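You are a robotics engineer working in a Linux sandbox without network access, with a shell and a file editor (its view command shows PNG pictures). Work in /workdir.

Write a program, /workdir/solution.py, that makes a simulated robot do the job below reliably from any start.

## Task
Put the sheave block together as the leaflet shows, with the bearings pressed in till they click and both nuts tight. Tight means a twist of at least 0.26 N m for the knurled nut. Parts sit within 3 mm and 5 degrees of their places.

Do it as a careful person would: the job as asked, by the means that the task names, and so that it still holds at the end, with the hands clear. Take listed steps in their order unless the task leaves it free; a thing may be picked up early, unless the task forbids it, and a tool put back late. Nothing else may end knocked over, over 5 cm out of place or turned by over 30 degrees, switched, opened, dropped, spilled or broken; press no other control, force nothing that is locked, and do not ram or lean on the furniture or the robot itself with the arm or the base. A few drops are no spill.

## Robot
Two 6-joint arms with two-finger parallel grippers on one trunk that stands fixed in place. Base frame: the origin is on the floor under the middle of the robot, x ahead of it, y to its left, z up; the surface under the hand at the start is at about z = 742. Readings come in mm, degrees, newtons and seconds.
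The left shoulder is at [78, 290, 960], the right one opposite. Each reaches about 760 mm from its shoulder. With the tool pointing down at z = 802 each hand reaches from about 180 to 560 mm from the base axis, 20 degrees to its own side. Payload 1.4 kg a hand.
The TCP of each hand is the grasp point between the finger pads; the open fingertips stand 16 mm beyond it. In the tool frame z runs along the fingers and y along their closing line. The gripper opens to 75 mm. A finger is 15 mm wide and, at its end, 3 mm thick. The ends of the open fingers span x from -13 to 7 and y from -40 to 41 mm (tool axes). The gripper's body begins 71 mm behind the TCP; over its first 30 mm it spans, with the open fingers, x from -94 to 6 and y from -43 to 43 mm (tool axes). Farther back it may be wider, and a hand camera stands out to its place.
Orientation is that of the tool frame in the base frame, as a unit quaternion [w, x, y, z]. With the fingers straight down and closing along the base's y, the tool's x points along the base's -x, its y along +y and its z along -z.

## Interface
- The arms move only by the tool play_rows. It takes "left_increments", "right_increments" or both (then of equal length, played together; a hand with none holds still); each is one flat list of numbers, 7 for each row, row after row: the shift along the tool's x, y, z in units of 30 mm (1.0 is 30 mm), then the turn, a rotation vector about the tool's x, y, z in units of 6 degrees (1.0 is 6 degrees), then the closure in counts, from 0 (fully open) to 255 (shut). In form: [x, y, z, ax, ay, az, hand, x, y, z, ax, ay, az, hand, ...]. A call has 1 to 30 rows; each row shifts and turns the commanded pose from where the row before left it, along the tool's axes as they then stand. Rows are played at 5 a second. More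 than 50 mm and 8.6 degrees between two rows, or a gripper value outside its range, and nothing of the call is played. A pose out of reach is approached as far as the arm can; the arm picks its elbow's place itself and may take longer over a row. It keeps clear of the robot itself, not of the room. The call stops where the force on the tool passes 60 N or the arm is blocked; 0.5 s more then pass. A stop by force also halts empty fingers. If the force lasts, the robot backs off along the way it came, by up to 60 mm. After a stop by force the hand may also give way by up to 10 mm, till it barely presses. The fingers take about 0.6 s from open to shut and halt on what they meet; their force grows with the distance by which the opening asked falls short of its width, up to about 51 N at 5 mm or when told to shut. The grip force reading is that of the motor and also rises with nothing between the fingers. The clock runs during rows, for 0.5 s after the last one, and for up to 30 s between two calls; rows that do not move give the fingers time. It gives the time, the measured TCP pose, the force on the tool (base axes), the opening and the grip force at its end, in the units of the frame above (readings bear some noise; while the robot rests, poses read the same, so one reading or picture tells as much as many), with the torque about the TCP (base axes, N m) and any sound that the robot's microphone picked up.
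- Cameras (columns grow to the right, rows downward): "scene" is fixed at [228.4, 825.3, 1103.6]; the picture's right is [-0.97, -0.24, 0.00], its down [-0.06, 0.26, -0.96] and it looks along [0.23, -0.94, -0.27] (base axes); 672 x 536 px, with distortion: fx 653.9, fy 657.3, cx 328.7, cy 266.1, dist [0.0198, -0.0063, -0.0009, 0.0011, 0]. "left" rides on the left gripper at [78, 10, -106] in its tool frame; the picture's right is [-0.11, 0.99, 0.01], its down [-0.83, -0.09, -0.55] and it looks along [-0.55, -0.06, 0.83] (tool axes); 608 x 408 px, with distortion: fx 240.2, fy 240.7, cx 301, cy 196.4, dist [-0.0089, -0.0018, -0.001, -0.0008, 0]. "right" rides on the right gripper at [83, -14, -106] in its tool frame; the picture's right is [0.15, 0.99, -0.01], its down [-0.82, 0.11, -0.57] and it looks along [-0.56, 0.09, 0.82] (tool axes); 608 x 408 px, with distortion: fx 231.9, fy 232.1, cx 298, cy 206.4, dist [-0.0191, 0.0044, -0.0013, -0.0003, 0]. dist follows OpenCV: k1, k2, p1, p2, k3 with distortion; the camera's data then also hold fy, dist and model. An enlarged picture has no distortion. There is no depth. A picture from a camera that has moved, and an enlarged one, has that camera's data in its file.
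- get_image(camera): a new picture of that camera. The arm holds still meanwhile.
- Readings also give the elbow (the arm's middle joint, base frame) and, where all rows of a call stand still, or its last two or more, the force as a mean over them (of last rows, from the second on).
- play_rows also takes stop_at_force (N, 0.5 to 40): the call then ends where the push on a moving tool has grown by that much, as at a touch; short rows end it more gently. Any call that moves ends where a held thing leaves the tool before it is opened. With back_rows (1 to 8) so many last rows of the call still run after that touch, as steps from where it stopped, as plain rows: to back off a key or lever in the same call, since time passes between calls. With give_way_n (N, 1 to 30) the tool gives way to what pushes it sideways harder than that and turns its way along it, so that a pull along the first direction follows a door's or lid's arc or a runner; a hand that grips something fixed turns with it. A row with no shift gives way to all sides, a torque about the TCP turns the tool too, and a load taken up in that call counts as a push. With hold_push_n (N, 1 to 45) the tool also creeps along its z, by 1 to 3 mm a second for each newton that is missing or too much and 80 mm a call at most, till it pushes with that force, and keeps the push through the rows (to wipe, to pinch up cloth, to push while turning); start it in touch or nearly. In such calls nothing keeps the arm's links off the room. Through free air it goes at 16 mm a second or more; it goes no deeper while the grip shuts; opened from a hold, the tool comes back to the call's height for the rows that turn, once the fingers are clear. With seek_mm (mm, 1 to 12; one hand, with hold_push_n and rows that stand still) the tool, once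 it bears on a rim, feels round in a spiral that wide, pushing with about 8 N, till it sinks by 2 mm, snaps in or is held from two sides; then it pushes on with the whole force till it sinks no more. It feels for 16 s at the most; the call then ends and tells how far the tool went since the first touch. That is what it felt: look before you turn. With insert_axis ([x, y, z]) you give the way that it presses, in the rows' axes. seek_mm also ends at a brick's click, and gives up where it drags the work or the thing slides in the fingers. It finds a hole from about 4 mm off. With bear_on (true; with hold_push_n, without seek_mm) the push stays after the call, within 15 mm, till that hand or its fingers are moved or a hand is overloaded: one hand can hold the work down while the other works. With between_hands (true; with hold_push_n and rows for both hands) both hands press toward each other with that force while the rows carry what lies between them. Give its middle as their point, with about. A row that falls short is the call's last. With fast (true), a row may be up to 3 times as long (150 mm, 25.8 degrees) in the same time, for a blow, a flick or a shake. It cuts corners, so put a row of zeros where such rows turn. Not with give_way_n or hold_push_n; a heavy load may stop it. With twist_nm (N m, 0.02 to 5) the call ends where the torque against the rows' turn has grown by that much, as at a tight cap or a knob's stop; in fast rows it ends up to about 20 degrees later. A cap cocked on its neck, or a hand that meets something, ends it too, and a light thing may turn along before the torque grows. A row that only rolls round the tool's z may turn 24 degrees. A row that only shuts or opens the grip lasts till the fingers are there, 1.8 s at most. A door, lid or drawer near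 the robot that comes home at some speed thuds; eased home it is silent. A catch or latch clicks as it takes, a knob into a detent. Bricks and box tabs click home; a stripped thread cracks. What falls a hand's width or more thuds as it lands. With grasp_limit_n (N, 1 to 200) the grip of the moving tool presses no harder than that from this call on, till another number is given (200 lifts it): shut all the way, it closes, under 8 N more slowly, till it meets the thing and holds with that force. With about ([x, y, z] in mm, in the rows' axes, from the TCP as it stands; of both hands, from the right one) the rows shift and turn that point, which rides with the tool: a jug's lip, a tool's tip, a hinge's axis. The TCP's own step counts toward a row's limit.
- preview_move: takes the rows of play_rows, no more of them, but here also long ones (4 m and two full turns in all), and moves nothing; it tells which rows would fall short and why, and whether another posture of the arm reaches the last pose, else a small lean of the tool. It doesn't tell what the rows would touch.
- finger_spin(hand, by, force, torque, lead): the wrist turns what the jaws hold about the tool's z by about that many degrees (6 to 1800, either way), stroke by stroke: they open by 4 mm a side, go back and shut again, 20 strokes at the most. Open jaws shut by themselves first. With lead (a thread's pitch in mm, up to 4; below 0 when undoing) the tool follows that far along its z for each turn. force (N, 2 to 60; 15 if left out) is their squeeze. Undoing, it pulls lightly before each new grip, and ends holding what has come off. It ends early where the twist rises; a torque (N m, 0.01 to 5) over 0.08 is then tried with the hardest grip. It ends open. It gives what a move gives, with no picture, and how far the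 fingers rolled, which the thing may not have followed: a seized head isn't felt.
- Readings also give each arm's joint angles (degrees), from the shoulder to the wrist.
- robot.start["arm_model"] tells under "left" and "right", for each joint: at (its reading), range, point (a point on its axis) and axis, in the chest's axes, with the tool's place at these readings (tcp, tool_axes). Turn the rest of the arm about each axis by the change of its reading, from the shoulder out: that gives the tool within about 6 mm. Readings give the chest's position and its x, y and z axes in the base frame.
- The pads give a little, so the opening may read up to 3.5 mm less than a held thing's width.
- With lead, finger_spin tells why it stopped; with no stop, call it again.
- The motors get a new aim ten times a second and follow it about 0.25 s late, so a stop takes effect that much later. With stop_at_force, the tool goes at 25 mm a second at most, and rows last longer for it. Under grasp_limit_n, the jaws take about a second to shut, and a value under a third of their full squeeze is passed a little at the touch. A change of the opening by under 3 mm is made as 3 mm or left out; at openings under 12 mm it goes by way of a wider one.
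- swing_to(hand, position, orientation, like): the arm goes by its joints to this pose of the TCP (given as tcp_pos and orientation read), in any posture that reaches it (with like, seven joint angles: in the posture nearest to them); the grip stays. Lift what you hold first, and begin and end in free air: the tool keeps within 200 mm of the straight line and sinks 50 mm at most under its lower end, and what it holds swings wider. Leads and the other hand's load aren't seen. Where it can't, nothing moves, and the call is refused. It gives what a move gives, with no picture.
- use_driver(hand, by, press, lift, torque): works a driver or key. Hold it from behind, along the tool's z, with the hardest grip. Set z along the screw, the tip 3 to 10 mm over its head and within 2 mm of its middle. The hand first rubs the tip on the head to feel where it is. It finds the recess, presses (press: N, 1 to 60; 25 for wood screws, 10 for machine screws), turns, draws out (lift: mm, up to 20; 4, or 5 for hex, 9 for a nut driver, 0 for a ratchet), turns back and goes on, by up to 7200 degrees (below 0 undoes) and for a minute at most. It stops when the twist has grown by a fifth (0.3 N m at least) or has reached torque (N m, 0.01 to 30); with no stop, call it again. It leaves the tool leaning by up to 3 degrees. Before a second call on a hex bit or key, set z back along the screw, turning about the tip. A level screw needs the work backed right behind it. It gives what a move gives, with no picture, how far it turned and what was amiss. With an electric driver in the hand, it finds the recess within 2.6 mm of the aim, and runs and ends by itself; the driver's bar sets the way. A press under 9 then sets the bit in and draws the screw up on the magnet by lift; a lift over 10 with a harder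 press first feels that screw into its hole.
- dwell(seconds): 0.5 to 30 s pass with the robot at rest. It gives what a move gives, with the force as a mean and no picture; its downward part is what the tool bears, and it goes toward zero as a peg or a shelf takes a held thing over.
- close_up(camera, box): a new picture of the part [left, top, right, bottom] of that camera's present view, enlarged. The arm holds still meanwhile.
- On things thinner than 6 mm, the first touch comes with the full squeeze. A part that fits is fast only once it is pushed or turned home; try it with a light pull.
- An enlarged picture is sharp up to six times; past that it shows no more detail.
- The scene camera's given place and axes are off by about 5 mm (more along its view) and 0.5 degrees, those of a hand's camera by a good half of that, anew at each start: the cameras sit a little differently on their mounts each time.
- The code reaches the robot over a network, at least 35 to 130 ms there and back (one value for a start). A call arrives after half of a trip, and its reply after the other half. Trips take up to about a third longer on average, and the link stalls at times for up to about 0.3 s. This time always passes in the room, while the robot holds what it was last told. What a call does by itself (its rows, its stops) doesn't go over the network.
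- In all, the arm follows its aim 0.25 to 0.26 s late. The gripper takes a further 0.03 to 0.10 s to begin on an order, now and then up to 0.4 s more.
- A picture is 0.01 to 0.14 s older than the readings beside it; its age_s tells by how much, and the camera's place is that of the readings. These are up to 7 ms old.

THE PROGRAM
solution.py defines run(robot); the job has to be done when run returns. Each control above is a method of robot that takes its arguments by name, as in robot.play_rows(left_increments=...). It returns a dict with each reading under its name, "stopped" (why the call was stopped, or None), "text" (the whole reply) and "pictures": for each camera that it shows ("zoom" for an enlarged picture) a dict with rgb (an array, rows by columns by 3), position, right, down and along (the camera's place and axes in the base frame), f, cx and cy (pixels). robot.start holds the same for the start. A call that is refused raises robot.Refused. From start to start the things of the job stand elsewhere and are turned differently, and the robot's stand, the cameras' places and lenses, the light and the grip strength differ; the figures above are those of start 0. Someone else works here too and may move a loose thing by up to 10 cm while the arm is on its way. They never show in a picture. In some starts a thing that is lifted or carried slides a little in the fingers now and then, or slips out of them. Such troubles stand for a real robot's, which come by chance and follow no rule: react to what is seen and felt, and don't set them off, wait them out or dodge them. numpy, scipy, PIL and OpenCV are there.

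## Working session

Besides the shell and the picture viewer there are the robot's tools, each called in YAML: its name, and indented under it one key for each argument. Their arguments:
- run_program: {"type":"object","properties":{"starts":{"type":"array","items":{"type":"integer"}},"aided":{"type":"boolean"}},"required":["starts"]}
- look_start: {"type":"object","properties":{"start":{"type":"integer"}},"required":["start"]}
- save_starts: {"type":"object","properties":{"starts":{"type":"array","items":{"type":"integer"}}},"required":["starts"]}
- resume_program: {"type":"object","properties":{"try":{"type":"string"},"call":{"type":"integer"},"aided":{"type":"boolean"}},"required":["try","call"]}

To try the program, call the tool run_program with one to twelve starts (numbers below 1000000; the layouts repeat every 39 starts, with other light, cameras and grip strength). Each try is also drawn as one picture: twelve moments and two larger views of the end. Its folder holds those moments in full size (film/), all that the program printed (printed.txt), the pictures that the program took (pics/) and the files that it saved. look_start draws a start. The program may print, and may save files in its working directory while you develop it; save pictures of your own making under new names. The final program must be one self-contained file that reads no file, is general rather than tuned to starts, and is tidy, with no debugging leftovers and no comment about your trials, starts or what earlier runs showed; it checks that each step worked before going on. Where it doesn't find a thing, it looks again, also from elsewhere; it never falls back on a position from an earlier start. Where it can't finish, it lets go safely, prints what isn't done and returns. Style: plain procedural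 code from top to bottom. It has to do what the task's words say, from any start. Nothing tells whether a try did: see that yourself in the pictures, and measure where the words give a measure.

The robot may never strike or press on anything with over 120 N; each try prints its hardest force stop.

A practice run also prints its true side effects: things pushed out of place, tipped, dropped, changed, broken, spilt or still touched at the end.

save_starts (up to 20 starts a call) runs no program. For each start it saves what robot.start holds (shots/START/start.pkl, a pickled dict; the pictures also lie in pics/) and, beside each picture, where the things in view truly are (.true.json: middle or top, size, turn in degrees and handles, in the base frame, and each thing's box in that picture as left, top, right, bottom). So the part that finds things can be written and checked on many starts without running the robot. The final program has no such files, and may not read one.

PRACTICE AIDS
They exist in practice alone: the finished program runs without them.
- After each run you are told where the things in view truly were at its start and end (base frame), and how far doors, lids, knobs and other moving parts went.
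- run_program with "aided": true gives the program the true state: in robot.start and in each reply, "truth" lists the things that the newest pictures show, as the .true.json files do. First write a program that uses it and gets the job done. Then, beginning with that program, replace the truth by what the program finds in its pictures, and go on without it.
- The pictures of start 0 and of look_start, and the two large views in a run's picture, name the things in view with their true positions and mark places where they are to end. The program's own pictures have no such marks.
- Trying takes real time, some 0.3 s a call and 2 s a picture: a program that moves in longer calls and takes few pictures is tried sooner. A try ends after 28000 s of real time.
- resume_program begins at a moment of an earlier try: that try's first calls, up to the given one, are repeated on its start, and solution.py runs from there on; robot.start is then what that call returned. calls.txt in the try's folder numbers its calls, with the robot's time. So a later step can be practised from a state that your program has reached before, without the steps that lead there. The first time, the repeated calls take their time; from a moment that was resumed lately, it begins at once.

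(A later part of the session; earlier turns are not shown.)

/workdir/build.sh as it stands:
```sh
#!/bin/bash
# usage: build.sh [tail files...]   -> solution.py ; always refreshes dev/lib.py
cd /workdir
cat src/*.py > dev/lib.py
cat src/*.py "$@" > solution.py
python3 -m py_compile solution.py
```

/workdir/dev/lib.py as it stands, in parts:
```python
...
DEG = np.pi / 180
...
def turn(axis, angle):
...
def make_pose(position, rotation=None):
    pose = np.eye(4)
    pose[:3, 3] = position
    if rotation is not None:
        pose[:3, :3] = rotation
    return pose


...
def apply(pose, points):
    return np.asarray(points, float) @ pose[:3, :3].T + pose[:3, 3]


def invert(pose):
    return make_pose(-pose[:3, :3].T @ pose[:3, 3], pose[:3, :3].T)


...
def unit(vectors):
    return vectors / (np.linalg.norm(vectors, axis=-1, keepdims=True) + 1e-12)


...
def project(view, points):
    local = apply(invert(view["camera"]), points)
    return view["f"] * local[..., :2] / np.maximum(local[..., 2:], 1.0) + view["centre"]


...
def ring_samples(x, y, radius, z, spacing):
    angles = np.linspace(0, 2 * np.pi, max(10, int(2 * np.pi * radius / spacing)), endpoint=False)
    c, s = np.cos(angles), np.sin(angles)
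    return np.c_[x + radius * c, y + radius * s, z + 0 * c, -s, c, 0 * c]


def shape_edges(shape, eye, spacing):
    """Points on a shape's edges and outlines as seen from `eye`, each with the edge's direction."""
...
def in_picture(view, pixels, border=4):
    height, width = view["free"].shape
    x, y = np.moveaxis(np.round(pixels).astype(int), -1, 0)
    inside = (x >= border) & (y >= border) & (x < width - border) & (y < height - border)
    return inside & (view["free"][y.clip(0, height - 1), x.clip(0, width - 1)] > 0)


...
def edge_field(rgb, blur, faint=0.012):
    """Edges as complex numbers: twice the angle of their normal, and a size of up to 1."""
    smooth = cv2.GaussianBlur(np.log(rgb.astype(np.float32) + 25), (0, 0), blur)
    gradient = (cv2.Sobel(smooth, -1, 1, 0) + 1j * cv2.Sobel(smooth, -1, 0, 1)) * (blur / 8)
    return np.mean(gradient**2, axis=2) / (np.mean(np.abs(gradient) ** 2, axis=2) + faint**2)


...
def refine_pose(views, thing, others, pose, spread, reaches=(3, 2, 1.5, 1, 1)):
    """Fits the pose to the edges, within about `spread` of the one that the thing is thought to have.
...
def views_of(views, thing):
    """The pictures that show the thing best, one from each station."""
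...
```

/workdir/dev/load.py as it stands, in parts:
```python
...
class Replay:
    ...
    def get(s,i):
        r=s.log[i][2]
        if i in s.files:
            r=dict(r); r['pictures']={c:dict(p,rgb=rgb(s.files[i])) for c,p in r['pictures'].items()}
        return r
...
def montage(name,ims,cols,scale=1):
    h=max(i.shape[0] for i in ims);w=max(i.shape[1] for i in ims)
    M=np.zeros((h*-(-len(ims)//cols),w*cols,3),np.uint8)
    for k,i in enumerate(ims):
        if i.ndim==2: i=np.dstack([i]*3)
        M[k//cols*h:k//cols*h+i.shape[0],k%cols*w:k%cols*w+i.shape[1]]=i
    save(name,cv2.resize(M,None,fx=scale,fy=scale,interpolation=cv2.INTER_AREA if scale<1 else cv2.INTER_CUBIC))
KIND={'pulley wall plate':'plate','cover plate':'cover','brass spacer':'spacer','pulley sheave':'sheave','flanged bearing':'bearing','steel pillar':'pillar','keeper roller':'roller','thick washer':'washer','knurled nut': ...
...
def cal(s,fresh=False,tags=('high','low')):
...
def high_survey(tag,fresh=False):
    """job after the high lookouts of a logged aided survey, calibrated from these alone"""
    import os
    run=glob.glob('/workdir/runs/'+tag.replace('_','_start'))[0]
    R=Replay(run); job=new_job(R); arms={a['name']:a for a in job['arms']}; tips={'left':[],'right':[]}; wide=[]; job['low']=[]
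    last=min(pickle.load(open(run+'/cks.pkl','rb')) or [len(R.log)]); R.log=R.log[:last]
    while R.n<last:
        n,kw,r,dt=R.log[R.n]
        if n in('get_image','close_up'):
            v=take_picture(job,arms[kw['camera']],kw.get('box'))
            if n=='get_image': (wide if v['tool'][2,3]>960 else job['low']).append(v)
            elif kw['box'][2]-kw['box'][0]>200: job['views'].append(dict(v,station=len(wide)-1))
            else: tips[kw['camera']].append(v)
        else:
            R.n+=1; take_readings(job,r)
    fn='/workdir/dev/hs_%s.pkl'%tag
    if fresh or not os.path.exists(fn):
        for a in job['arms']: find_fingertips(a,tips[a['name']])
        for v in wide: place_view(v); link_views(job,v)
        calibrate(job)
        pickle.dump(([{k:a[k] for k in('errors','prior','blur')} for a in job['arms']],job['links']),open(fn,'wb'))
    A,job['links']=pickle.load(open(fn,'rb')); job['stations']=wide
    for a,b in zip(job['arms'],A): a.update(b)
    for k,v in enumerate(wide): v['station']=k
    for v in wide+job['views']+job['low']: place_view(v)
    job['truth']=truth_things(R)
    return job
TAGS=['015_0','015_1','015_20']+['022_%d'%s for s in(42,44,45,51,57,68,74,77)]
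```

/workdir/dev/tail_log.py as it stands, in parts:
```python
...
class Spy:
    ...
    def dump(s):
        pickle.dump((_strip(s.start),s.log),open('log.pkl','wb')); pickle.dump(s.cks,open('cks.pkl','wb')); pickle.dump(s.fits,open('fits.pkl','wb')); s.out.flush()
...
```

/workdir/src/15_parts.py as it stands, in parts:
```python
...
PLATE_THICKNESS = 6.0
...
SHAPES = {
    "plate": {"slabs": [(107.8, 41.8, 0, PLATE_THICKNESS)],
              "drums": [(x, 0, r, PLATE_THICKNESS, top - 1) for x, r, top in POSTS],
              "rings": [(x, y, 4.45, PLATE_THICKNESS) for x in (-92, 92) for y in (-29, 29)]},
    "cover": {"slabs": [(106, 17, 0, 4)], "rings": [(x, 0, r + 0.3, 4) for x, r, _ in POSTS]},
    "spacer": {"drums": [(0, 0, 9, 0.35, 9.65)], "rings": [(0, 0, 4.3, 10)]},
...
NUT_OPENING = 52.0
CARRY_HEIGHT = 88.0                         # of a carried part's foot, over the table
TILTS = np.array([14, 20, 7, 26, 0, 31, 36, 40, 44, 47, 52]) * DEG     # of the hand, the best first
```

View /workdir/v/a.png

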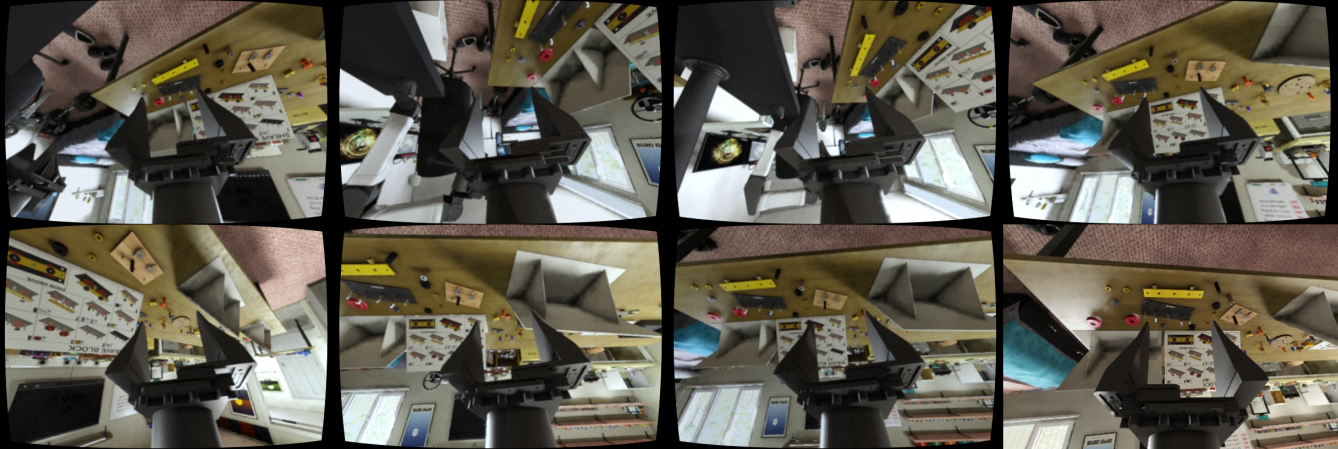

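```bash
cd /workdir && cat > src/46_detect.py <<'E'
def top_view(views, level, step):
    """The edges in one station's pictures as if they lay at this height, and how well each spot is seen."""
    size = tuple(np.int32(MAP_SIZE / step).tolist())
    field, seen = np.zeros(size[::-1], np.complex64), np.zeros(size[::-1], np.float32)
    for view in views:
        lens = np.array([[view["f"], 0, view["centre"][0]], [0, view["f"], view["centre"][1]], [0, 0, 1]])
        plane = np.array([[step, 0, MAP_CORNER[0]], [0, step, MAP_CORNER[1]], [0, 0, level], [0, 0, 1]])
        warp = lens @ invert(view["camera"])[:3] @ plane
        rgb, free = (cv2.warpPerspective(image, warp, size, flags=cv2.INTER_LINEAR | cv2.WARP_INVERSE_MAP)
                     for image in (view["rgb"], view["free"]))
        rows, columns = np.ogrid[:size[1], :size[0]]
        free = cv2.erode(free, np.ones((7, 7), np.uint8)) * (warp[2, 0] * columns + warp[2, 1] * rows + warp[2, 2] > 0)
        x, y, width, height = cv2.boundingRect(free)
        box = np.s_[y:y + height, x:x + width]
        if width:
            field[box] += edge_field(rgb[box], 0.9) * free[box]
            seen[box] += free[box]
    eye = (views[0]["camera"][:3, 3] - (*MAP_CORNER, level)) / step
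    weight = (seen > 0) * eye[2] ** 2 / (eye[2] ** 2 + (columns - eye[0]) ** 2 + (rows - eye[1]) ** 2)
    field *= weight / np.maximum(seen, 1)
    return {"image": np.dstack([field.real, field.imag, weight]).astype(np.float32), "eye": eye,
            "level": level, "step": step}


def edges_at(top_views, level):
    """The edges on which the stations agree at this height, as two planes."""
    total = 0
    for top in top_views:
        scale = 1 - (level - top["level"]) / top["step"] / top["eye"][2]
        warp = np.c_[scale * np.eye(2), (1 - scale) * top["eye"][:2]]
        total = total + cv2.warpAffine(top["image"], warp, top["image"].shape[1::-1])
    return [total[..., k] / (total[..., 2] + 0.3) for k in (0, 1)]


def outline_scores(edges, samples, step):
    """How well an outline, given as points with directions, fits the edges at each spot."""
    cells = np.round(samples[:, :2] / step).astype(int)
    half = abs(cells).max(axis=0)
    kernel = np.zeros(2 * half[::-1] + 1, np.complex64)
    np.add.at(kernel, tuple((cells + half).T[::-1]), -(unit(samples[:, 3:5]) @ (1, 1j)) ** 2 / len(samples))
    return sum(cv2.filter2D(plane, -1, part.copy()) for plane, part in zip(edges, (kernel.real, kernel.imag)))


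def guess_places(job, top_views, kind, feet, count):
    """The likeliest poses of a part of this kind that stands at one of these heights."""
    step, samples = top_views[0]["step"], shape_edges(SHAPES[kind], (0, 999, 0), 0.5)
    top = PLATE_THICKNESS if kind == "plate" else samples[:, 2].max()
    samples = samples[(abs(samples[:, 2] - top) < (4.5 if kind == "bearing" else 1)) & (samples[:, 5] == 0)]
    options, best, chosen = [], -1.0, 0
    for foot in feet:
        edges = edges_at(top_views, foot + np.median(samples[:, 2]))
        for yaw in np.arange(0, 180, 2.5 if "slabs" in SHAPES[kind] else 180) * DEG:
            scores = outline_scores(edges, samples @ np.kron(np.eye(2), turn("z", -yaw)), step)
            best, chosen = np.maximum(best, scores), np.where(scores > best, np.int16(len(options)), chosen)
            options.append((foot, yaw))
    rows, columns = np.nonzero((best == cv2.dilate(best, np.ones((15, 15), np.uint8))) & (best > 0.05))
    places = MAP_CORNER + step * np.c_[columns, rows]
    near = np.min([np.linalg.norm(places - arm["base"][:2], axis=1) for arm in job["arms"]], axis=0) < 700
    guesses = []
    for k in np.argsort(-best[rows, columns] * near)[:count]:
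        foot, yaw = options[chosen[rows[k], columns[k]]]
        guesses.append({"kind": kind, "shape": SHAPES[kind], "score": best[rows[k], columns[k]],
                        "pose": make_pose((*places[k], foot), turn("z", yaw))})
    return guesses


def colour_of(views, thing):
    """The colour of the thing's top, beside its first hole."""
    x, y, radius, z = thing["shape"]["rings"][0]
    points = apply(thing["pose"], ring_samples(x, y, 1.6 * radius, z, 2)[:, :3])
    colours = [np.zeros((1, 3))]
    for view in views:
        pixels = project(view, points)
        colours.append(view["rgb"][tuple(np.int32(pixels[in_picture(view, pixels)] + 0.5).T[::-1])])
    return np.median(np.vstack(colours), axis=0)


E
python3 - <<'E'
s=open('/workdir/src/15_parts.py').read()
s=s.replace('''CARRY_HEIGHT =''','''MAP_CORNER, MAP_SIZE = np.array([170.0, -840.0]), np.array([600.0, 1680.0])    # where parts are sought
CARRY_HEIGHT =''')
open('/workdir/src/15_parts.py','w').write(s)
E
./build.sh; cat > dev/t36.py <<'E'
from load import *
import time
rec=[]
for tag in TAGS:
    job=high_survey(tag); t0=time.time(); T=job['truth']
    st=sorted({v['station'] for v in job['views']})
    tv=[top_view([v for v in job['views'] if v['station']==s],757,1.0) for s in st]
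    tv2=[top_view([v for v in job['views'] if v['station']==s],757,2.0) for s in st]; t1=time.time()
    out=[]
    for kind in SHAPES:
        slab='slabs' in SHAPES[kind]
        G=guess_places(job,tv2 if slab else tv,kind,742+np.arange(-20,21,8 if slab else 4)+{'washer':16,'cover':12}.get(kind,0),4 if slab else 10); s=''
        for g in G:
            vs=views_of(job['views'],g)
            g['pose'],g['share'],_=refine_pose(vs,g,[],g['pose'],[5,5,5,1e-4,1e-4,.05],(5,3,2,1.5,1,1))
            d=[(np.linalg.norm((g['pose']-t['pose'])[:2,3]),t['kind'],(g['pose']-t['pose'])[2,3]) for t in T]; d=min(d)
            ok=d[0]<16 and d[1]==kind; s+='X' if ok else d[1][0] if d[0]<16 else '.'
            rec.append((tag,kind,ok,d[1] if d[0]<16 else '',g['score'],g['share'],colour_of(vs,g),g['pose'][:3,3],len(vs),d[2]))
        out.append(kind[:3]+':'+s)
    print(tag,' '.join(out),'%.0f %.0f'%(t1-t0,time.time()-t1),flush=True)
pickle.dump(rec,open('/workdir/dev/rec.pkl','wb'))
E
python3 dev/t36.py
```

```text
015_0 pla:Xc.. cov:X... spa:XXXXbbw.w. she:XXwwn.wb.. bea:XXssswwsss pil:Xbbww.r... rol:pXXbb..... was:bbXXssssss nut:.Xsbbs.sss 1 24
015_1 pla:X..c cov:X... spa:XXXbbXsww. she:XXwnw..bb. bea:XXssssswsw pil:X...rr.... rol:pXX....... was:bbXsXsssss nut:.Xbbs.sws. 1 24Traceback (most recent call last):
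  File "/workdir/dev/t36.py", line 5, in <module>
    job=high_survey(tag); t0=time.time(); T=job['truth']
  File "/workdir/dev/load.py", line 136, in high_survey
    for a in job['arms']: find_fingertips(a,tips[a['name']])
                          ~~~~~~~~~~~~~~~^^^^^^^^^^^^^^^^^^^
  File "/workdir/dev/lib.py", line 625, in find_fingertips
    view = dict(views[0], rgb=np.uint8(np.mean([v["rgb"] for v in views], axis=0)),
                ~~~~~^^^
IndexError: list index out of range
```

```bash
cd /workdir && sed -i "s/elif kw\['box'\]\[2\]-kw\['box'\]\[0\]>200/elif kw['box'][2]-kw['box'][0]==228/" dev/load.py && python3 dev/t36.py && python3 - <<'E'
import pickle,numpy as np
np.set_printoptions(precision=2,suppress=True,linewidth=170)
rec=pickle.load(open('/workdir/dev/rec.pkl','rb'))
for kind in dict.fromkeys(r[1] for r in rec):
    ok=[r for r in rec if r[1]==kind and r[2]]; bad=[r for r in rec if r[1]==kind and not r[2]]
    c=np.array([r[6] for r in ok])
    print(kind,'true',np.sort([r[5] for r in ok])[[0,1,2,len(ok)//2]],'false',[(round(r[5],2).item(),r[3][:3]) for r in sorted(bad,key=lambda r:-r[5])[:5]],'col',c.min(0),np.median(c,0),c.max(0),'dz',np.percentile([r[9] for r in ok],[0,100]))
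E
```

```text
015_0 pla:Xc.. cov:X... spa:XXXXbbw.w. she:XXwwn.wb.. bea:XXssswwsss pil:Xbbww.r... rol:pXXbb..... was:bbXXssssss nut:.Xsbbs.sss 1 24
015_1 pla:X..c cov:X... spa:XXXbbXsww. she:XXwnw..bb. bea:XXssssswsw pil:X...rr.... rol:pXX....... was:bbXsXsssss nut:.Xbbs.sws. 1 24
015_20 pla:X... cov:X... spa:XbXXbX.ssw she:XX.nn.bw.. bea:XXsssswws. pil:Xbs..s.sb. rol:pXbX...... was:bbXXssss.. nut:XXbsss.bw. 1 25
022_42 pla:Xb.. cov:X... spa:XXXbbXrsww she:XX.bnbnww. bea:XXssswwsss pil:X...r...ww rol:pX.X...... was:bbXXssssss nut:X.bbssss.s 1 25
022_44 pla:Xc.. cov:X... spa:XXXXbbssww she:XXw.nwb.b. bea:XsXssswwss pil:Xwwssbr... rol:pXX.w..w.. was:bbXXssssn. nut:XXbsssss.. 1 24
022_45 pla:X... cov:X... spa:XXXbbX.ssr she:XXbn.w.b.w bea:XXssswswss pil:Xbb...r.ww rol:pXXbb...w. was:bbXXsssss. nut:X.bbss.s.s 1 24
022_51 pla:X... cov:X... spa:XXXbXsb..s she:XX..nwbb.. bea:XsssXsssww pil:Xb.s..r.r. rol:pXX.b....s was:bsbXXsssss nut:X.sbs.sb.s 1 24
022_57 pla:Xc.. cov:X... spa:XXXbXbwwps she:XXwbw.bn.. bea:XXswwssssp pil:X.r....... rol:pX.X...... was:bbXXsssss. nut:.Xbs.ssb.w 1 24
022_68 pla:X... cov:X... spa:XXXXbsbsww she:XX.b.nww.. bea:XsswsswXss pil:Xrr....... rol:pXX....... was:XbXssssnp. nut:X...sssbw. 1 24
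022_74 pla:X.s. cov:X... spa:XXXXbbssww she:XXnnbnwnnw bea:XssXssssww pil:Xbbsssrsrw rol:bXXpb..c.. was:bbXXssssss nut:XXbsbssss. 1 25
022_77 pla:Xc.. cov:X... spa:XXXXbsswwb she:XXwnn...w. bea:XssswsXsws pil:Xsrrw.ws.b rol:pXX...s... was:bXXbsssnns nut:XXs.bs.ss. 1 24
plate true [0.58 0.69 0.69 0.72] false [(0.27, ''), (0.26, ''), (0.26, ''), (0.25, ''), (0.24, '')] col [33. 30. 29.] [66. 56. 48.] [82. 75. 81.] dz [-1.55  4.64]
cover true [0.74 0.79 0.8  0.81] false [(0.55, ''), (0.53, ''), (0.53, ''), (0.53, ''), (0.53, '')] col [195. 159.  13.] [236. 205.  52.] [254. 225.  74.] dz [-1.39  3.88]
spacer true [0.56 0.61 0.65 0.75] false [(0.79, ''), (0.69, 'pil'), (0.54, 'bea'), (0.53, 'bea'), (0.52, 'bea')] col [98.5 80.  12. ] [179.75 151.25  40.25] [255. 255. 253.] dz [-2.18  5.14]
sheave true [0.6  0.7  0.71 0.77] false [(0.28, ''), (0.26, ''), (0.25, ''), (0.25, ''), (0.25, 'bea')] col [139.  42.  18.] [206.  66.  61.] [247. 118.  98.] dz [-3.4   5.43]
bearing true [0.18 0.62 0.65 0.75] false [(0.48, 'she'), (0.42, 'spa'), (0.41, 'she'), (0.41, 'she'), (0.4, 'she')] col [60. 51. 36.] [158.5 159.5 150.5] [217. 209. 226.] dz [-8.54  5.56]
pillar true [0.58 0.66 0.67 0.74] false [(0.49, 'spa'), (0.47, 'spa'), (0.42, 'spa'), (0.4, ''), (0.38, 'rol')] col [120.  111.5  97. ] [184.  171.  157.5] [242. 236. 232.] dz [-0.43  4.36]
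roller true [0.68 0.7  0.71 0.82] false [(0.51, ''), (0.5, ''), (0.45, 'pil'), (0.45, 'pil'), (0.43, 'pil')] col [21. 22. 17.] [44.5 38.5 33. ] [126. 118. 129.] dz [-1.39  4.54]
washer true [0.58 0.65 0.66 0.7 ] false [(0.71, 'bea'), (0.7, 'bea'), (0.7, 'bea'), (0.69, 'bea'), (0.68, 'bea')] col [113. 105.  91.] [154.  139.  124.5] [179. 173. 162.] dz [-2.31  4.26]
nut true [0.67 0.73 0.76 0.81] false [(0.81, ''), (0.8, ''), (0.79, ''), (0.78, ''), (0.78, '')] col [18. 16. 14.] [34. 30. 28.] [78. 69. 66.] dz [-0.81  5.23]
```

```bash
cd /workdir && cat > dev/t37.py <<'E'
from load import *
import json
rec=pickle.load(open('/workdir/dev/rec.pkl','rb'))
for r in rec:
    if not r[3] and r[5]>.49 and r[1] not in('cover',) or r[2] and r[5]<.5: print(r[0],r[1],r[2],'%.2f %.2f'%r[4:6],r[6],np.int32(r[7]),r[8])
ext=[]
for s in range(39):
    T={tuple(t['centre']):t for f in glob.glob('/workdir/shots/%d/pics/*.true.json'%s) for t in (lambda j: j if isinstance(j,list) else j['things'])(json.load(open(f))) if t['name'] in KIND}.values()
    p=[t for t in T if 'wall' in t['name']][0]
    for t in T: ext.append((KIND[t['name']],*t['centre'][:2],t['centre'][0]-p['centre'][0],t['centre'][1]-p['centre'][1],t['foot_top_z'][0]-p['foot_top_z'][0],s))
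for k in SHAPES:
    e=np.array([x[1:] for x in ext if x[0]==k]); print(k,e.min(0)[:4],e.max(0)[:4],dict(zip(*map(np.ndarray.tolist,np.unique(e[:,4],return_counts=True)))))
print([x[:3] for x in ext if x[-1]==4])
E
python3 dev/t37.py
```

```text
015_0 nut False 0.78 0.76 [37. 36. 30.] [275 -38 745] 4
015_1 nut False 0.75 0.78 [45. 41. 38.] [377 112 732] 5
015_20 spacer False 0.51 0.79 [255.  255.  248.5] [366 427 721] 1
015_20 roller False 0.51 0.50 [255. 255. 249.] [327 330 761] 1
022_42 nut False 0.70 0.80 [35. 26. 23.] [491 -88 740] 5
022_45 nut False 0.78 0.81 [34. 33. 25.] [372 247 747] 4
022_51 nut False 0.69 0.79 [31. 27. 23.] [ 418 -307  744] 4
022_57 roller False 0.40 0.51 [249. 137.  60.] [622 484 729] 2
022_57 nut False 0.78 0.78 [33. 27. 21.] [ 401 -114  730] 5
022_68 bearing True 0.43 0.18 [60. 51. 36.] [ 573 -412  727] 3
022_68 nut False 0.71 0.77 [17. 20. 21.] [ 496 -131  737] 5
plate [ 448. -403.    0.    0.] [591. 132.   0.   0.] {0.0: 39}
cover [ 291. -405. -187.  -95.] [455.  88. -88.  91.] {12.0: 39}
spacer [ 257. -594. -243. -447.] [653. 460.  90. 443.] {0.0: 156}
sheave [ 269. -824. -224. -421.] [654. 109.  95. 180.] {0.0: 78}
bearing [ 256. -580. -225. -443.] [654. 405.  95. 403.] {0.0: 78}
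pillar [ 259. -359. -218.  -31.] [556. 460.  85. 443.] {0.0: 37, 8.0: 2}
roller [ 295. -261. -207. -121.] [650. 405.  93. 419.] {0.0: 71, 8.0: 7}
washer [ 406. -160. -118.  177.] [593. 417.  89. 373.] {16.0: 78}
nut [ 280. -767. -210. -424.] [654. 442. 105. 428.] {0.0: 39}
[('plate', 448.0, -403.0), ('cover', 323.0, -405.0), ('pillar', 259.0, -359.0), ('spacer', 411.0, 40.0), ('spacer', 456.0, -574.0), ('sheave', 426.0, -824.0), ('roller', 365.0, -216.0), ('washer', 457.0, -107.0), ('spacer', 374.0, -594.0), ('spacer', 509.0, -369.0), ('sheave', 456.0, -632.0), ('roller', 429.0, -261.0), ('washer', 438.0, -160.0), ('bearing', 323.0, -251.0), ('nut', 335.0, -767.0), ('bearing', 409.0, -580.0)]
```

```bash
cd /workdir && sed -i 's/np.array(\[170.0, -840.0\]), np.array(\[600.0, 1680.0\])/np.array([170.0, -960.0]), np.array([720.0, 1920.0])/' src/15_parts.py && ./build.sh && cat > dev/t38.py <<'E'
from load import *
import time
ims=[]
for tag in ['008_4','015_0','022_68','015_20']:
    if tag=='008_4':
        job,V=cal(4,True); job['truth']=job['things']; job['stations']=[v for v in job['stations'] if v['tag']=='high']; job['links']=[l for l in job['links']]
    else: job=high_survey(tag)
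    table=[t for t in job['truth'] if t['kind']=='plate'][0]['pose'][2,3]; t0=time.time()
    tv=[top_view([v],table+180,2.0) for v in job['stations']]
    best=0;H=0
    for h in range(30,300,5):
        e=np.hypot(*edges_at(tv,table+h)); H=np.where(e>best,h,H); best=np.maximum(best,e)
    im=cv2.applyColorMap(np.uint8(H*255./300),cv2.COLORMAP_JET)[:,:,::-1]*np.clip((best[...,None]-.4)/.3,0,1)
    im=np.uint8(im).copy()
    for t in job['truth']: cv2.circle(im,tuple(np.int32((t['pose'][:2,3]-MAP_CORNER)/2).tolist()),4,(255,255,255),1)
    ims.append(im.transpose(1,0,2)[::-1,::-1]); print(len(tv),time.time()-t0)
montage('a',ims,2,.7)
E
python3 dev/t38.py
```

```text
miss 0.0277947976321507 stray [0.23 0.09 0.13 0.03 0.08 0.05]
14 1.85451340675354
14 1.7784605026245117
14 1.7609286308288574
14 1.7913217544555664
```

View /workdir/v/a.png

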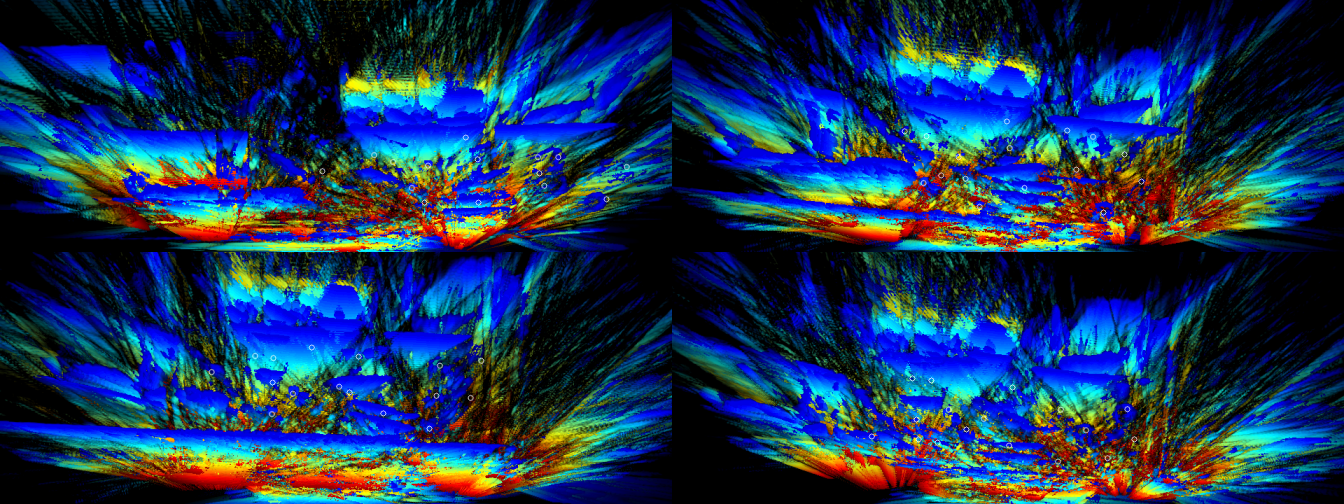

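```bash
cd /workdir && wc -l src/*.py dev/tail_*.py | grep -v resume && cat build.sh && cat src/10_core.py
```

```text
   361 src/10_core.py
    45 src/15_parts.py
    59 src/20_pics.py
   156 src/30_edges.py
   129 src/40_calib.py
    32 src/45_find.py
    77 src/46_detect.py
   123 src/50_plan.py
    55 src/55_look.py
   214 src/60_hands.py
   112 src/65_fasten.py
   119 src/80_steps.py
    41 dev/tail_a1.py
    52 dev/tail_log.py
     6 dev/tail_m1.py
     6 dev/tail_m2.py
    17 dev/tail_p1.py
    27 dev/tail_survey.py
    30 dev/tail_x1.py
    22 dev/tail_x2.py
    24 dev/tail_x3.py
    28 dev/tail_x4.py
    25 dev/tail_x5.py
    53 dev/tail_x6.py
    45 dev/tail_x7.py
    24 dev/tail_x8.py
    20 dev/tail_x9.py
  1903 total
#!/bin/bash
# usage: build.sh [tail files...]   -> solution.py ; always refreshes dev/lib.py
cd /workdir
cat src/*.py > dev/lib.py
cat src/*.py "$@" > solution.py
python3 -m py_compile solution.py
"""Puts the sheave block together with two soft arms and their hand cameras.

Lengths are in mm and angles in radians, unless a name or a comment says otherwise.
A pose is a 4 x 4 matrix in the base frame. All that is known about the robot and
the work is kept in one dict, `job`, which every step reads and updates.
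"""
from itertools import combinations, product

import cv2
import numpy as np
from scipy.linalg import block_diag
from scipy.spatial.transform import Rotation

DEG = np.pi / 180
UP = np.array([0.0, 0.0, 1.0])

# ---------------------------------------------------------------- the robot
SHOULDER = np.array([60.0, 300.0, 960.0])   # on the first axis of the left arm
SHOULDER_OUT, UPPER_ARM, FOREARM, ELBOW_STEP, WRIST = 20.0, 264.0, 245.0, 60.0, 74.0
WRIST_TO_TCP = np.array([44.0, 0.0, 166.0])
JOINT_LOW = np.array([-100, -60, 20, -80, -70, -113]) * DEG    # ranges less a margin
JOINT_HIGH = np.array([100, 112, 153, 83, 70, 113]) * DEG
JOINT_LAG = np.array([0.3, 0.6, 0.55, 0.45, 0.4, 0.4]) * DEG   # first guess of the friction
JOINT_STIFFNESS = np.array([80, 80, 80, 10, 10, 10]) * 1000.0  # N mm per radian
TRUNK_FRONT, TRUNK_TOP, SHOULDER_ROOM = 195.0, 890.0, 150.0    # bounds for a hand's camera
FULL_GAP = 75.0
PINCH = np.array([2.0, 0.0, 11.0])          # the point of the pads that holds a part
# A finger from its tip back, in the tool frame: z, x of the back edge, thickness.
FINGER = [(16, -4.3, 2.5), (0, -18.5, 5.3), (-13, -26.2, 7.6), (-26, -33.8, 13), (-44, -70, 22),
          (-50, -96, 24), (-65, -96, 24)]
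FINGER_FRONT = 7.1
TABLE_GUESS = 742.0

# Errors of an arm: joint zeros (6), shift and turn of the camera (6) and of the arm's foot (6),
# sag for each N m at the shoulder, elbow and wrist (3), and play (1).
ERROR_MEAN = np.r_[0, 0.4, np.zeros(14), -1.2, 0, 0.045, 0.03, 0.15, 0.12] * DEG
ERROR_SPREAD = np.r_[np.array([0.5, 0.6, 1, 2.5, 2.5, 2.5]) * DEG, 2.5, 2.5, 2.5, [0.2 * DEG] * 3,
                     10, 4, 4, np.array([0.3, 0.45, 0.01, 0.015, 0.03, 0.2, 0.04]) * DEG]
MOUNT_ERRORS, FOOT_ERRORS = slice(6, 12), slice(12, 18)
CAMERA_STRAY = np.array([0.3] * 3 + [0.07 * DEG] * 3)    # what these errors leave unexplained
EDGE_NOISE = 2.0                            # pixels; generous, as neighbours err alike


class Trouble(Exception):
    """A step did not work; its text says what was seen or felt."""


# ---------------------------------------------------------------- geometry
def turn(axis, angle):
    c, s = np.cos(angle), np.sin(angle)
    if axis == "x":
        return np.array([[1, 0, 0], [0, c, -s], [0, s, c]])
    if axis == "y":
        return np.array([[c, 0, s], [0, 1, 0], [-s, 0, c]])
    return np.array([[c, -s, 0], [s, c, 0], [0, 0, 1]])


def make_pose(position, rotation=None):
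    pose = np.eye(4)
    pose[:3, 3] = position
    if rotation is not None:
        pose[:3, :3] = rotation
    return pose


def small_pose(six):
    return make_pose(six[:3], cv2.Rodrigues(np.array(six[3:6], float))[0])


def six_of(pose):
    return np.r_[pose[:3, 3], Rotation.from_matrix(pose[:3, :3]).as_rotvec()]


def apply(pose, points):
    return np.asarray(points, float) @ pose[:3, :3].T + pose[:3, 3]


def invert(pose):
    return make_pose(-pose[:3, :3].T @ pose[:3, 3], pose[:3, :3].T)


def shifted(pose, shift):
    return make_pose(pose[:3, 3] + shift, pose[:3, :3])


def unit(vectors):
    return vectors / (np.linalg.norm(vectors, axis=-1, keepdims=True) + 1e-12)


def wrap(angle, period=2 * np.pi):
    return (angle + period / 2) % period - period / 2


def yaw_of(pose):
    return np.arctan2(pose[1, 0], pose[0, 0])


def hand_pose(point, heading, tilt):
    """The tool with its pinch at `point`, its pads upright, leaning by `tilt` toward `heading`."""
    rotation = turn("z", heading) @ turn("y", np.pi - tilt)
    return make_pose(point - rotation @ PINCH, rotation)


def hand_angles(pose):
    heading = np.arctan2(-pose[0, 1], pose[1, 1])
    along = turn("z", -heading) @ pose[:3, 2]
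    return heading, np.arctan2(along[0], -along[2])


def hand_hulls(gap):
    """Corners of the convex pieces of the fingers and of the gripper's body, in the tool frame."""
    hulls = [[(x, y, z) for x in (-94, 7) for y in (-44, 44) for z in (-101, -60)]]
    for side in (-1, 1):
        for piece in zip(FINGER, FINGER[1:]):
            hulls.append([(x, side * (gap / 2 + y), z) for z, back, thick in piece
                          for x in (back, FINGER_FRONT) for y in (0, thick)])
    return np.array(hulls, float)


# ---------------------------------------------------------------- kinematics
def chain(arm, q):
    """The tool's pose, a point on each joint's axis, and the axes."""
    r0 = turn("z", q[0])
    r1, r2, r3 = (r0 @ turn("y", pitch) for pitch in np.cumsum(q[1:4]))
    r5 = r3 @ turn("x", -q[4]) @ turn("z", -q[5])
    p1 = arm["base"] + SHOULDER_OUT * r0[:, 0]
    p2 = p1 + UPPER_ARM * r1[:, 2]
    p3 = p2 + FOREARM * r2[:, 2] - ELBOW_STEP * r2[:, 0]
    p4 = p3 + WRIST * r3[:, 2]
    return (make_pose(p4 + r5 @ WRIST_TO_TCP, r5), np.array([arm["base"], p1, p2, p3, p4, p4]),
            np.array([UP, r0[:, 1], r0[:, 1], r0[:, 1], -r3[:, 0], -r5[:, 2]]))


def jacobian(arm, q, point):
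    _, points, axes = chain(arm, q)
    return np.vstack([np.cross(axes, point - points).T, axes.T])


def solve_joints(arm, pose):
    """The joints of a faultless arm at this pose; out of reach, the elbow is straight."""
    wrist = pose[:3, 3] - pose[:3, :3] @ WRIST_TO_TCP - arm["base"]
    swivel = np.arctan2(wrist[1], wrist[0])
    rest = turn("z", -swivel) @ pose[:3, :3]
    pitch = np.arctan2(rest[0, 2], rest[2, 2]) % (2 * np.pi)
    sway = np.arcsin(np.clip(rest[1, 2], -1, 1))
    rest = (turn("y", pitch) @ turn("x", -sway)).T @ rest
    out = np.hypot(wrist[0], wrist[1]) - SHOULDER_OUT - WRIST * np.sin(pitch)
    up = wrist[2] - WRIST * np.cos(pitch)
    fore = np.hypot(FOREARM, ELBOW_STEP)
    cosine = np.clip((out**2 + up**2 - UPPER_ARM**2 - fore**2) / (2 * UPPER_ARM * fore), -1, 1)
    bend = np.arccos(cosine)
    shoulder = np.arctan2(out, up) - np.arctan2(fore * np.sin(bend), UPPER_ARM + fore * cosine)
    elbow = bend + np.arctan2(ELBOW_STEP, FOREARM)
    return np.array([swivel, shoulder, elbow, pitch - shoulder - elbow, sway, -yaw_of(rest)])


def joint_errors(arm, q, play, errors):
    """How far the links stand from what the motors read."""
    tool, points, axes = chain(arm, q)
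    masses = np.array([0, 1.2, 1.0, 0.45, 0.4, 0.7])
    centres = np.vstack([(points[:5] + points[1:]) / 2, apply(tool, [-34, 0, -86])])
    carried = np.cumsum(masses[::-1])[::-1, None]
    lever = np.cumsum((masses[:, None] * centres)[::-1], axis=0)[::-1] - carried * points
    load = 0.00981 * (lever[:, 0] * axes[:, 1] - lever[:, 1] * axes[:, 0])
    slack = errors[21] * np.array([1, 0.3, 0, 0, 0.4, 0.25])
    return errors[:6] + errors[[18, 18, 19, 20, 20, 20]] * load - slack * play


def foot_error(arm, errors):
    return make_pose(arm["base"]) @ small_pose(errors[FOOT_ERRORS]) @ make_pose(-arm["base"])


def true_pose(arm, q, play, errors):
    return foot_error(arm, errors) @ chain(arm, q + joint_errors(arm, q, play, errors))[0]


def tool_pose(arm):
    return true_pose(arm, arm["q"], arm["play"], arm["errors"])


def camera_mount(arm):
    return arm["mount"] @ small_pose(arm["errors"][MOUNT_ERRORS])


def joints_for(arm, pose, play=0.0):
    """The motor angles at which the tool truly has this pose."""
    q = solve_joints(arm, invert(foot_error(arm, arm["errors"])) @ pose)
    return q - joint_errors(arm, q - arm["errors"][:6], play, arm["errors"])


def joint_room(arm, pose):
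    """The angle left before a joint ends or the hand meets the trunk; below zero it is out of reach."""
    q = solve_joints(arm, invert(foot_error(arm, arm["errors"])) @ pose) - arm["errors"][:6]
    eye = apply(chain(arm, q)[0], arm["mount"][:3, 3])
    free = min(max(eye[0] - TRUNK_FRONT, eye[2] - TRUNK_TOP),
               np.linalg.norm((eye - arm["base"])[:2]) - SHOULDER_ROOM)
    return min(np.min(q - JOINT_LOW), np.min(JOINT_HIGH - q), 0.5 * DEG * free)


def elbow_at(arm, pose):
    return solve_joints(arm, invert(foot_error(arm, arm["errors"])) @ pose)[2] - arm["errors"][2]


def within_reach(arm, pose):
    """The pose, drawn toward the shoulder by up to 40 mm where the elbow would be too straight."""
    inward = -4 * unit((pose[:3, 3] - arm["base"]) * (1, 1, 0))
    for _ in range(10):
        if elbow_at(arm, pose) > 32 * DEG:
            break
        pose = shifted(pose, inward)
    return pose


def bearing_from(arm, point):
    return np.arctan2(point[1] - arm["base"][1], point[0] - arm["base"][0])


# ---------------------------------------------------------------- readings
def read_pose(reply, name):
    w, x, y, z = reply[name + "_orientation"]
    return make_pose(reply[name + "_tcp_pos"], Rotation.from_quat([x, y, z, w]).as_matrix())


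def read_camera(picture):
    axes = np.array([picture["right"], picture["down"], picture["along"]]).T
    return make_pose(picture["position"], Rotation.from_matrix(axes).as_matrix())


def read_joints(arm, reply):
    """The joint angles, sharpened by the tool's pose, which is given more finely."""
    a, side = reply[arm["name"] + "_joint angles"], arm["side"]
    q = np.array([-side * a[0], a[1], a[3], a[4], side * (a[5] - 90), side * a[6]]) * DEG
    tool, read = chain(arm, q)[0], read_pose(reply, arm["name"])
    miss = np.r_[read[:3, 3] - tool[:3, 3],
                 Rotation.from_matrix(read[:3, :3] @ tool[:3, :3].T).as_rotvec()]
    weight = np.array([0.01] * 3 + [1.0] * 3)
    rows = np.vstack([jacobian(arm, q, tool[:3, 3]) * weight[:, None], np.eye(6)])
    return q + np.linalg.lstsq(rows, np.r_[miss * weight, np.zeros(6)], rcond=None)[0]


def take_readings(job, reply):
    for arm in job["arms"]:
        q = read_joints(arm, reply)
        arm["play"] = np.clip(arm["play"] + (q - arm["q"]) / (0.15 * DEG), -1, 1)
        arm["q"], arm["gap"] = q, reply[arm["name"] + "_finger_gap"]
        if arm["held"]:
            arm["held"]["pose"] = tool_pose(arm) @ arm["hold"]
    job["reply"] = reply
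    job["snaps"] += "snap" in str(reply.get("heard"))


def new_job(robot):
    job = {"robot": robot, "arms": [], "table": TABLE_GUESS, "things": [], "clutter": np.zeros((0, 3)),
           "views": [], "stations": [], "links": [], "spots": [], "snaps": 0,
           "todo": [(kind, list(posts), seat) for kind, posts, seat in STEPS]}
    for name, side in (("left", 1), ("right", -1)):
        arm = {"name": name, "side": side, "base": SHOULDER * [1, side, 1],
               "errors": ERROR_MEAN.copy(), "play": np.zeros(6), "lag": JOINT_LAG.copy(),
               "grip": FULL_GAP, "held": None, "blur": 0.04, "parked": False,
               "prior": (ERROR_MEAN.copy(), np.diag(ERROR_SPREAD**-2))}
        arm["q"] = arm["aim"] = read_joints(arm, robot.start)
        picture = robot.start["pictures"][name]
        arm["mount"] = invert(chain(arm, arm["q"])[0]) @ read_camera(picture)
        arm["lens"] = {"f": picture["f"], "centre": np.array([picture["cx"], picture["cy"]]),
                       "size": np.array(picture["rgb"].shape[1::-1])}
        job["arms"].append(arm)
    take_readings(job, robot.start)
    return job


# ---------------------------------------------------------------- moving
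def swing(job, arm, q):
    """Goes by the joints; afterward the commanded pose is known exactly."""
    pose = chain(arm, q)[0]
    x, y, z, w = Rotation.from_matrix(pose[:3, :3]).as_quat().tolist()
    take_readings(job, job["robot"].swing_to(hand=arm["name"], position=pose[:3, 3].tolist(),
                                             orientation=[w, x, y, z]))
    arm["aim"] = q


def steady(job, arm):
    """Sets the commanded pose anew, as it strays a little with every call of rows."""
    swing(job, arm, arm["aim"])


def play(job, arm, aims, grips=None, **options):
    """Commands these motor angles and openings, one row for each, or more for a long step."""
    rows, pose = [], chain(arm, arm["aim"])[0]
    for aim, grip in zip(aims, grips or [arm["grip"]] * len(aims)):
        step = invert(pose) @ chain(arm, aim)[0]
        angle = Rotation.from_matrix(step[:3, :3]).magnitude()
        count = max(np.linalg.norm(step[:3, 3]) / 45, angle / (8.2 * DEG))
        count = 1 + int(count / 3 if options.get("fast") else count)
        for q in np.linspace(arm["aim"], aim, count + 1)[1:]:
            step = invert(pose) @ chain(arm, q)[0]
            pose = pose @ step
            rows.append(np.r_[step[:3, 3] / 30,
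                              Rotation.from_matrix(step[:3, :3]).as_rotvec() / (6 * DEG),
                              round(255 * (1 - min(grip, FULL_GAP) / FULL_GAP))])
        arm["aim"], arm["grip"] = aim, grip
    for first in range(0, len(rows), 30):
        numbers = np.ravel(rows[first:first + 30]).tolist()
        reply = job["robot"].play_rows(**{arm["name"] + "_increments": numbers}, **options)
        take_readings(job, reply)
        if reply["stopped"] or "out of reach" in reply["text"]:
            swing(job, arm, arm["q"])
            raise Trouble(f"the {arm['name']} arm stopped: {reply['stopped'] or 'out of reach'}")


def set_grip(job, arm, gap, **options):
    play(job, arm, [arm["aim"]] * 2, [gap] * 2, **options)


def pushing(arm, point, newtons):
    """How far the motors have to aim past where they stand to press down on this point."""
    return -newtons * jacobian(arm, arm["q"], point)[2] / JOINT_STIFFNESS


def lead(arm, poses):
    """Motor aims that take the tool through these poses, ahead of it by the joints' friction."""
    aims, last = [], arm["q"] - joints_for(arm, tool_pose(arm), arm["play"])
    last = last + joints_for(arm, tool_pose(arm))
    way = np.clip((arm["aim"] - arm["q"]) / arm["lag"], -1, 1)
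    for pose in poses:
        q = joints_for(arm, pose)
        way = np.clip(way + (q - last) / (0.12 * DEG), -1, 1)
        aims.append(joints_for(arm, pose, way) + way * arm["lag"])
        last = q
    return aims, way


def line(start, end, step):
    """Poses along a straight line, at most `step` apart, which slow down toward the end."""
    first, last = (np.r_[apply(pose, PINCH), hand_angles(pose)] for pose in (start, end))
    change = last - first
    count = max(np.linalg.norm(change[:3]) / step, np.linalg.norm(change[3:]) / (7 * DEG))
    shares = np.linspace(0, 1, int(count) + 2)[1:]
    if count > 2:
        shares = np.r_[shares[:-1], 1 - 0.3 * shares[0], 1]
    sways = [Rotation.from_matrix(hand_pose(0, *v[3:])[:3, :3].T @ pose[:3, :3]).as_rotvec()
             for v, pose in ((first, start), (last, end))]
    poses = []
    for share in shares:
        v = first + share * change
        sway = small_pose(np.r_[0, 0, 0, sways[0] + share * (sways[1] - sways[0])])
        poses.append(hand_pose(v[:3], v[3], v[4]) @ make_pose(PINCH) @ sway @ make_pose(-PINCH))
    return poses


def move(job, arm, *corners, step=30.0):
    """Moves through free air along straight lines, and learns the friction from the miss."""
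    poses, before = [tool_pose(arm)], arm["q"]
    for corner in corners:
        poses += line(poses[-1], corner, step)
    aims, way = lead(arm, poses[1:])
    play(job, arm, [np.clip(aim, JOINT_LOW - 4 * DEG, JOINT_HIGH + 4 * DEG) for aim in aims + aims[-1:]])
    miss = np.clip(arm["q"] - joints_for(arm, poses[-1], way), -DEG, DEG)
    miss *= (np.abs(arm["q"] - before) > 2 * DEG) & (np.abs(way) == 1)
    arm["lag"] = np.clip(arm["lag"] - 0.1 * miss * way, 0.4 * JOINT_LAG, 3 * JOINT_LAG)
```

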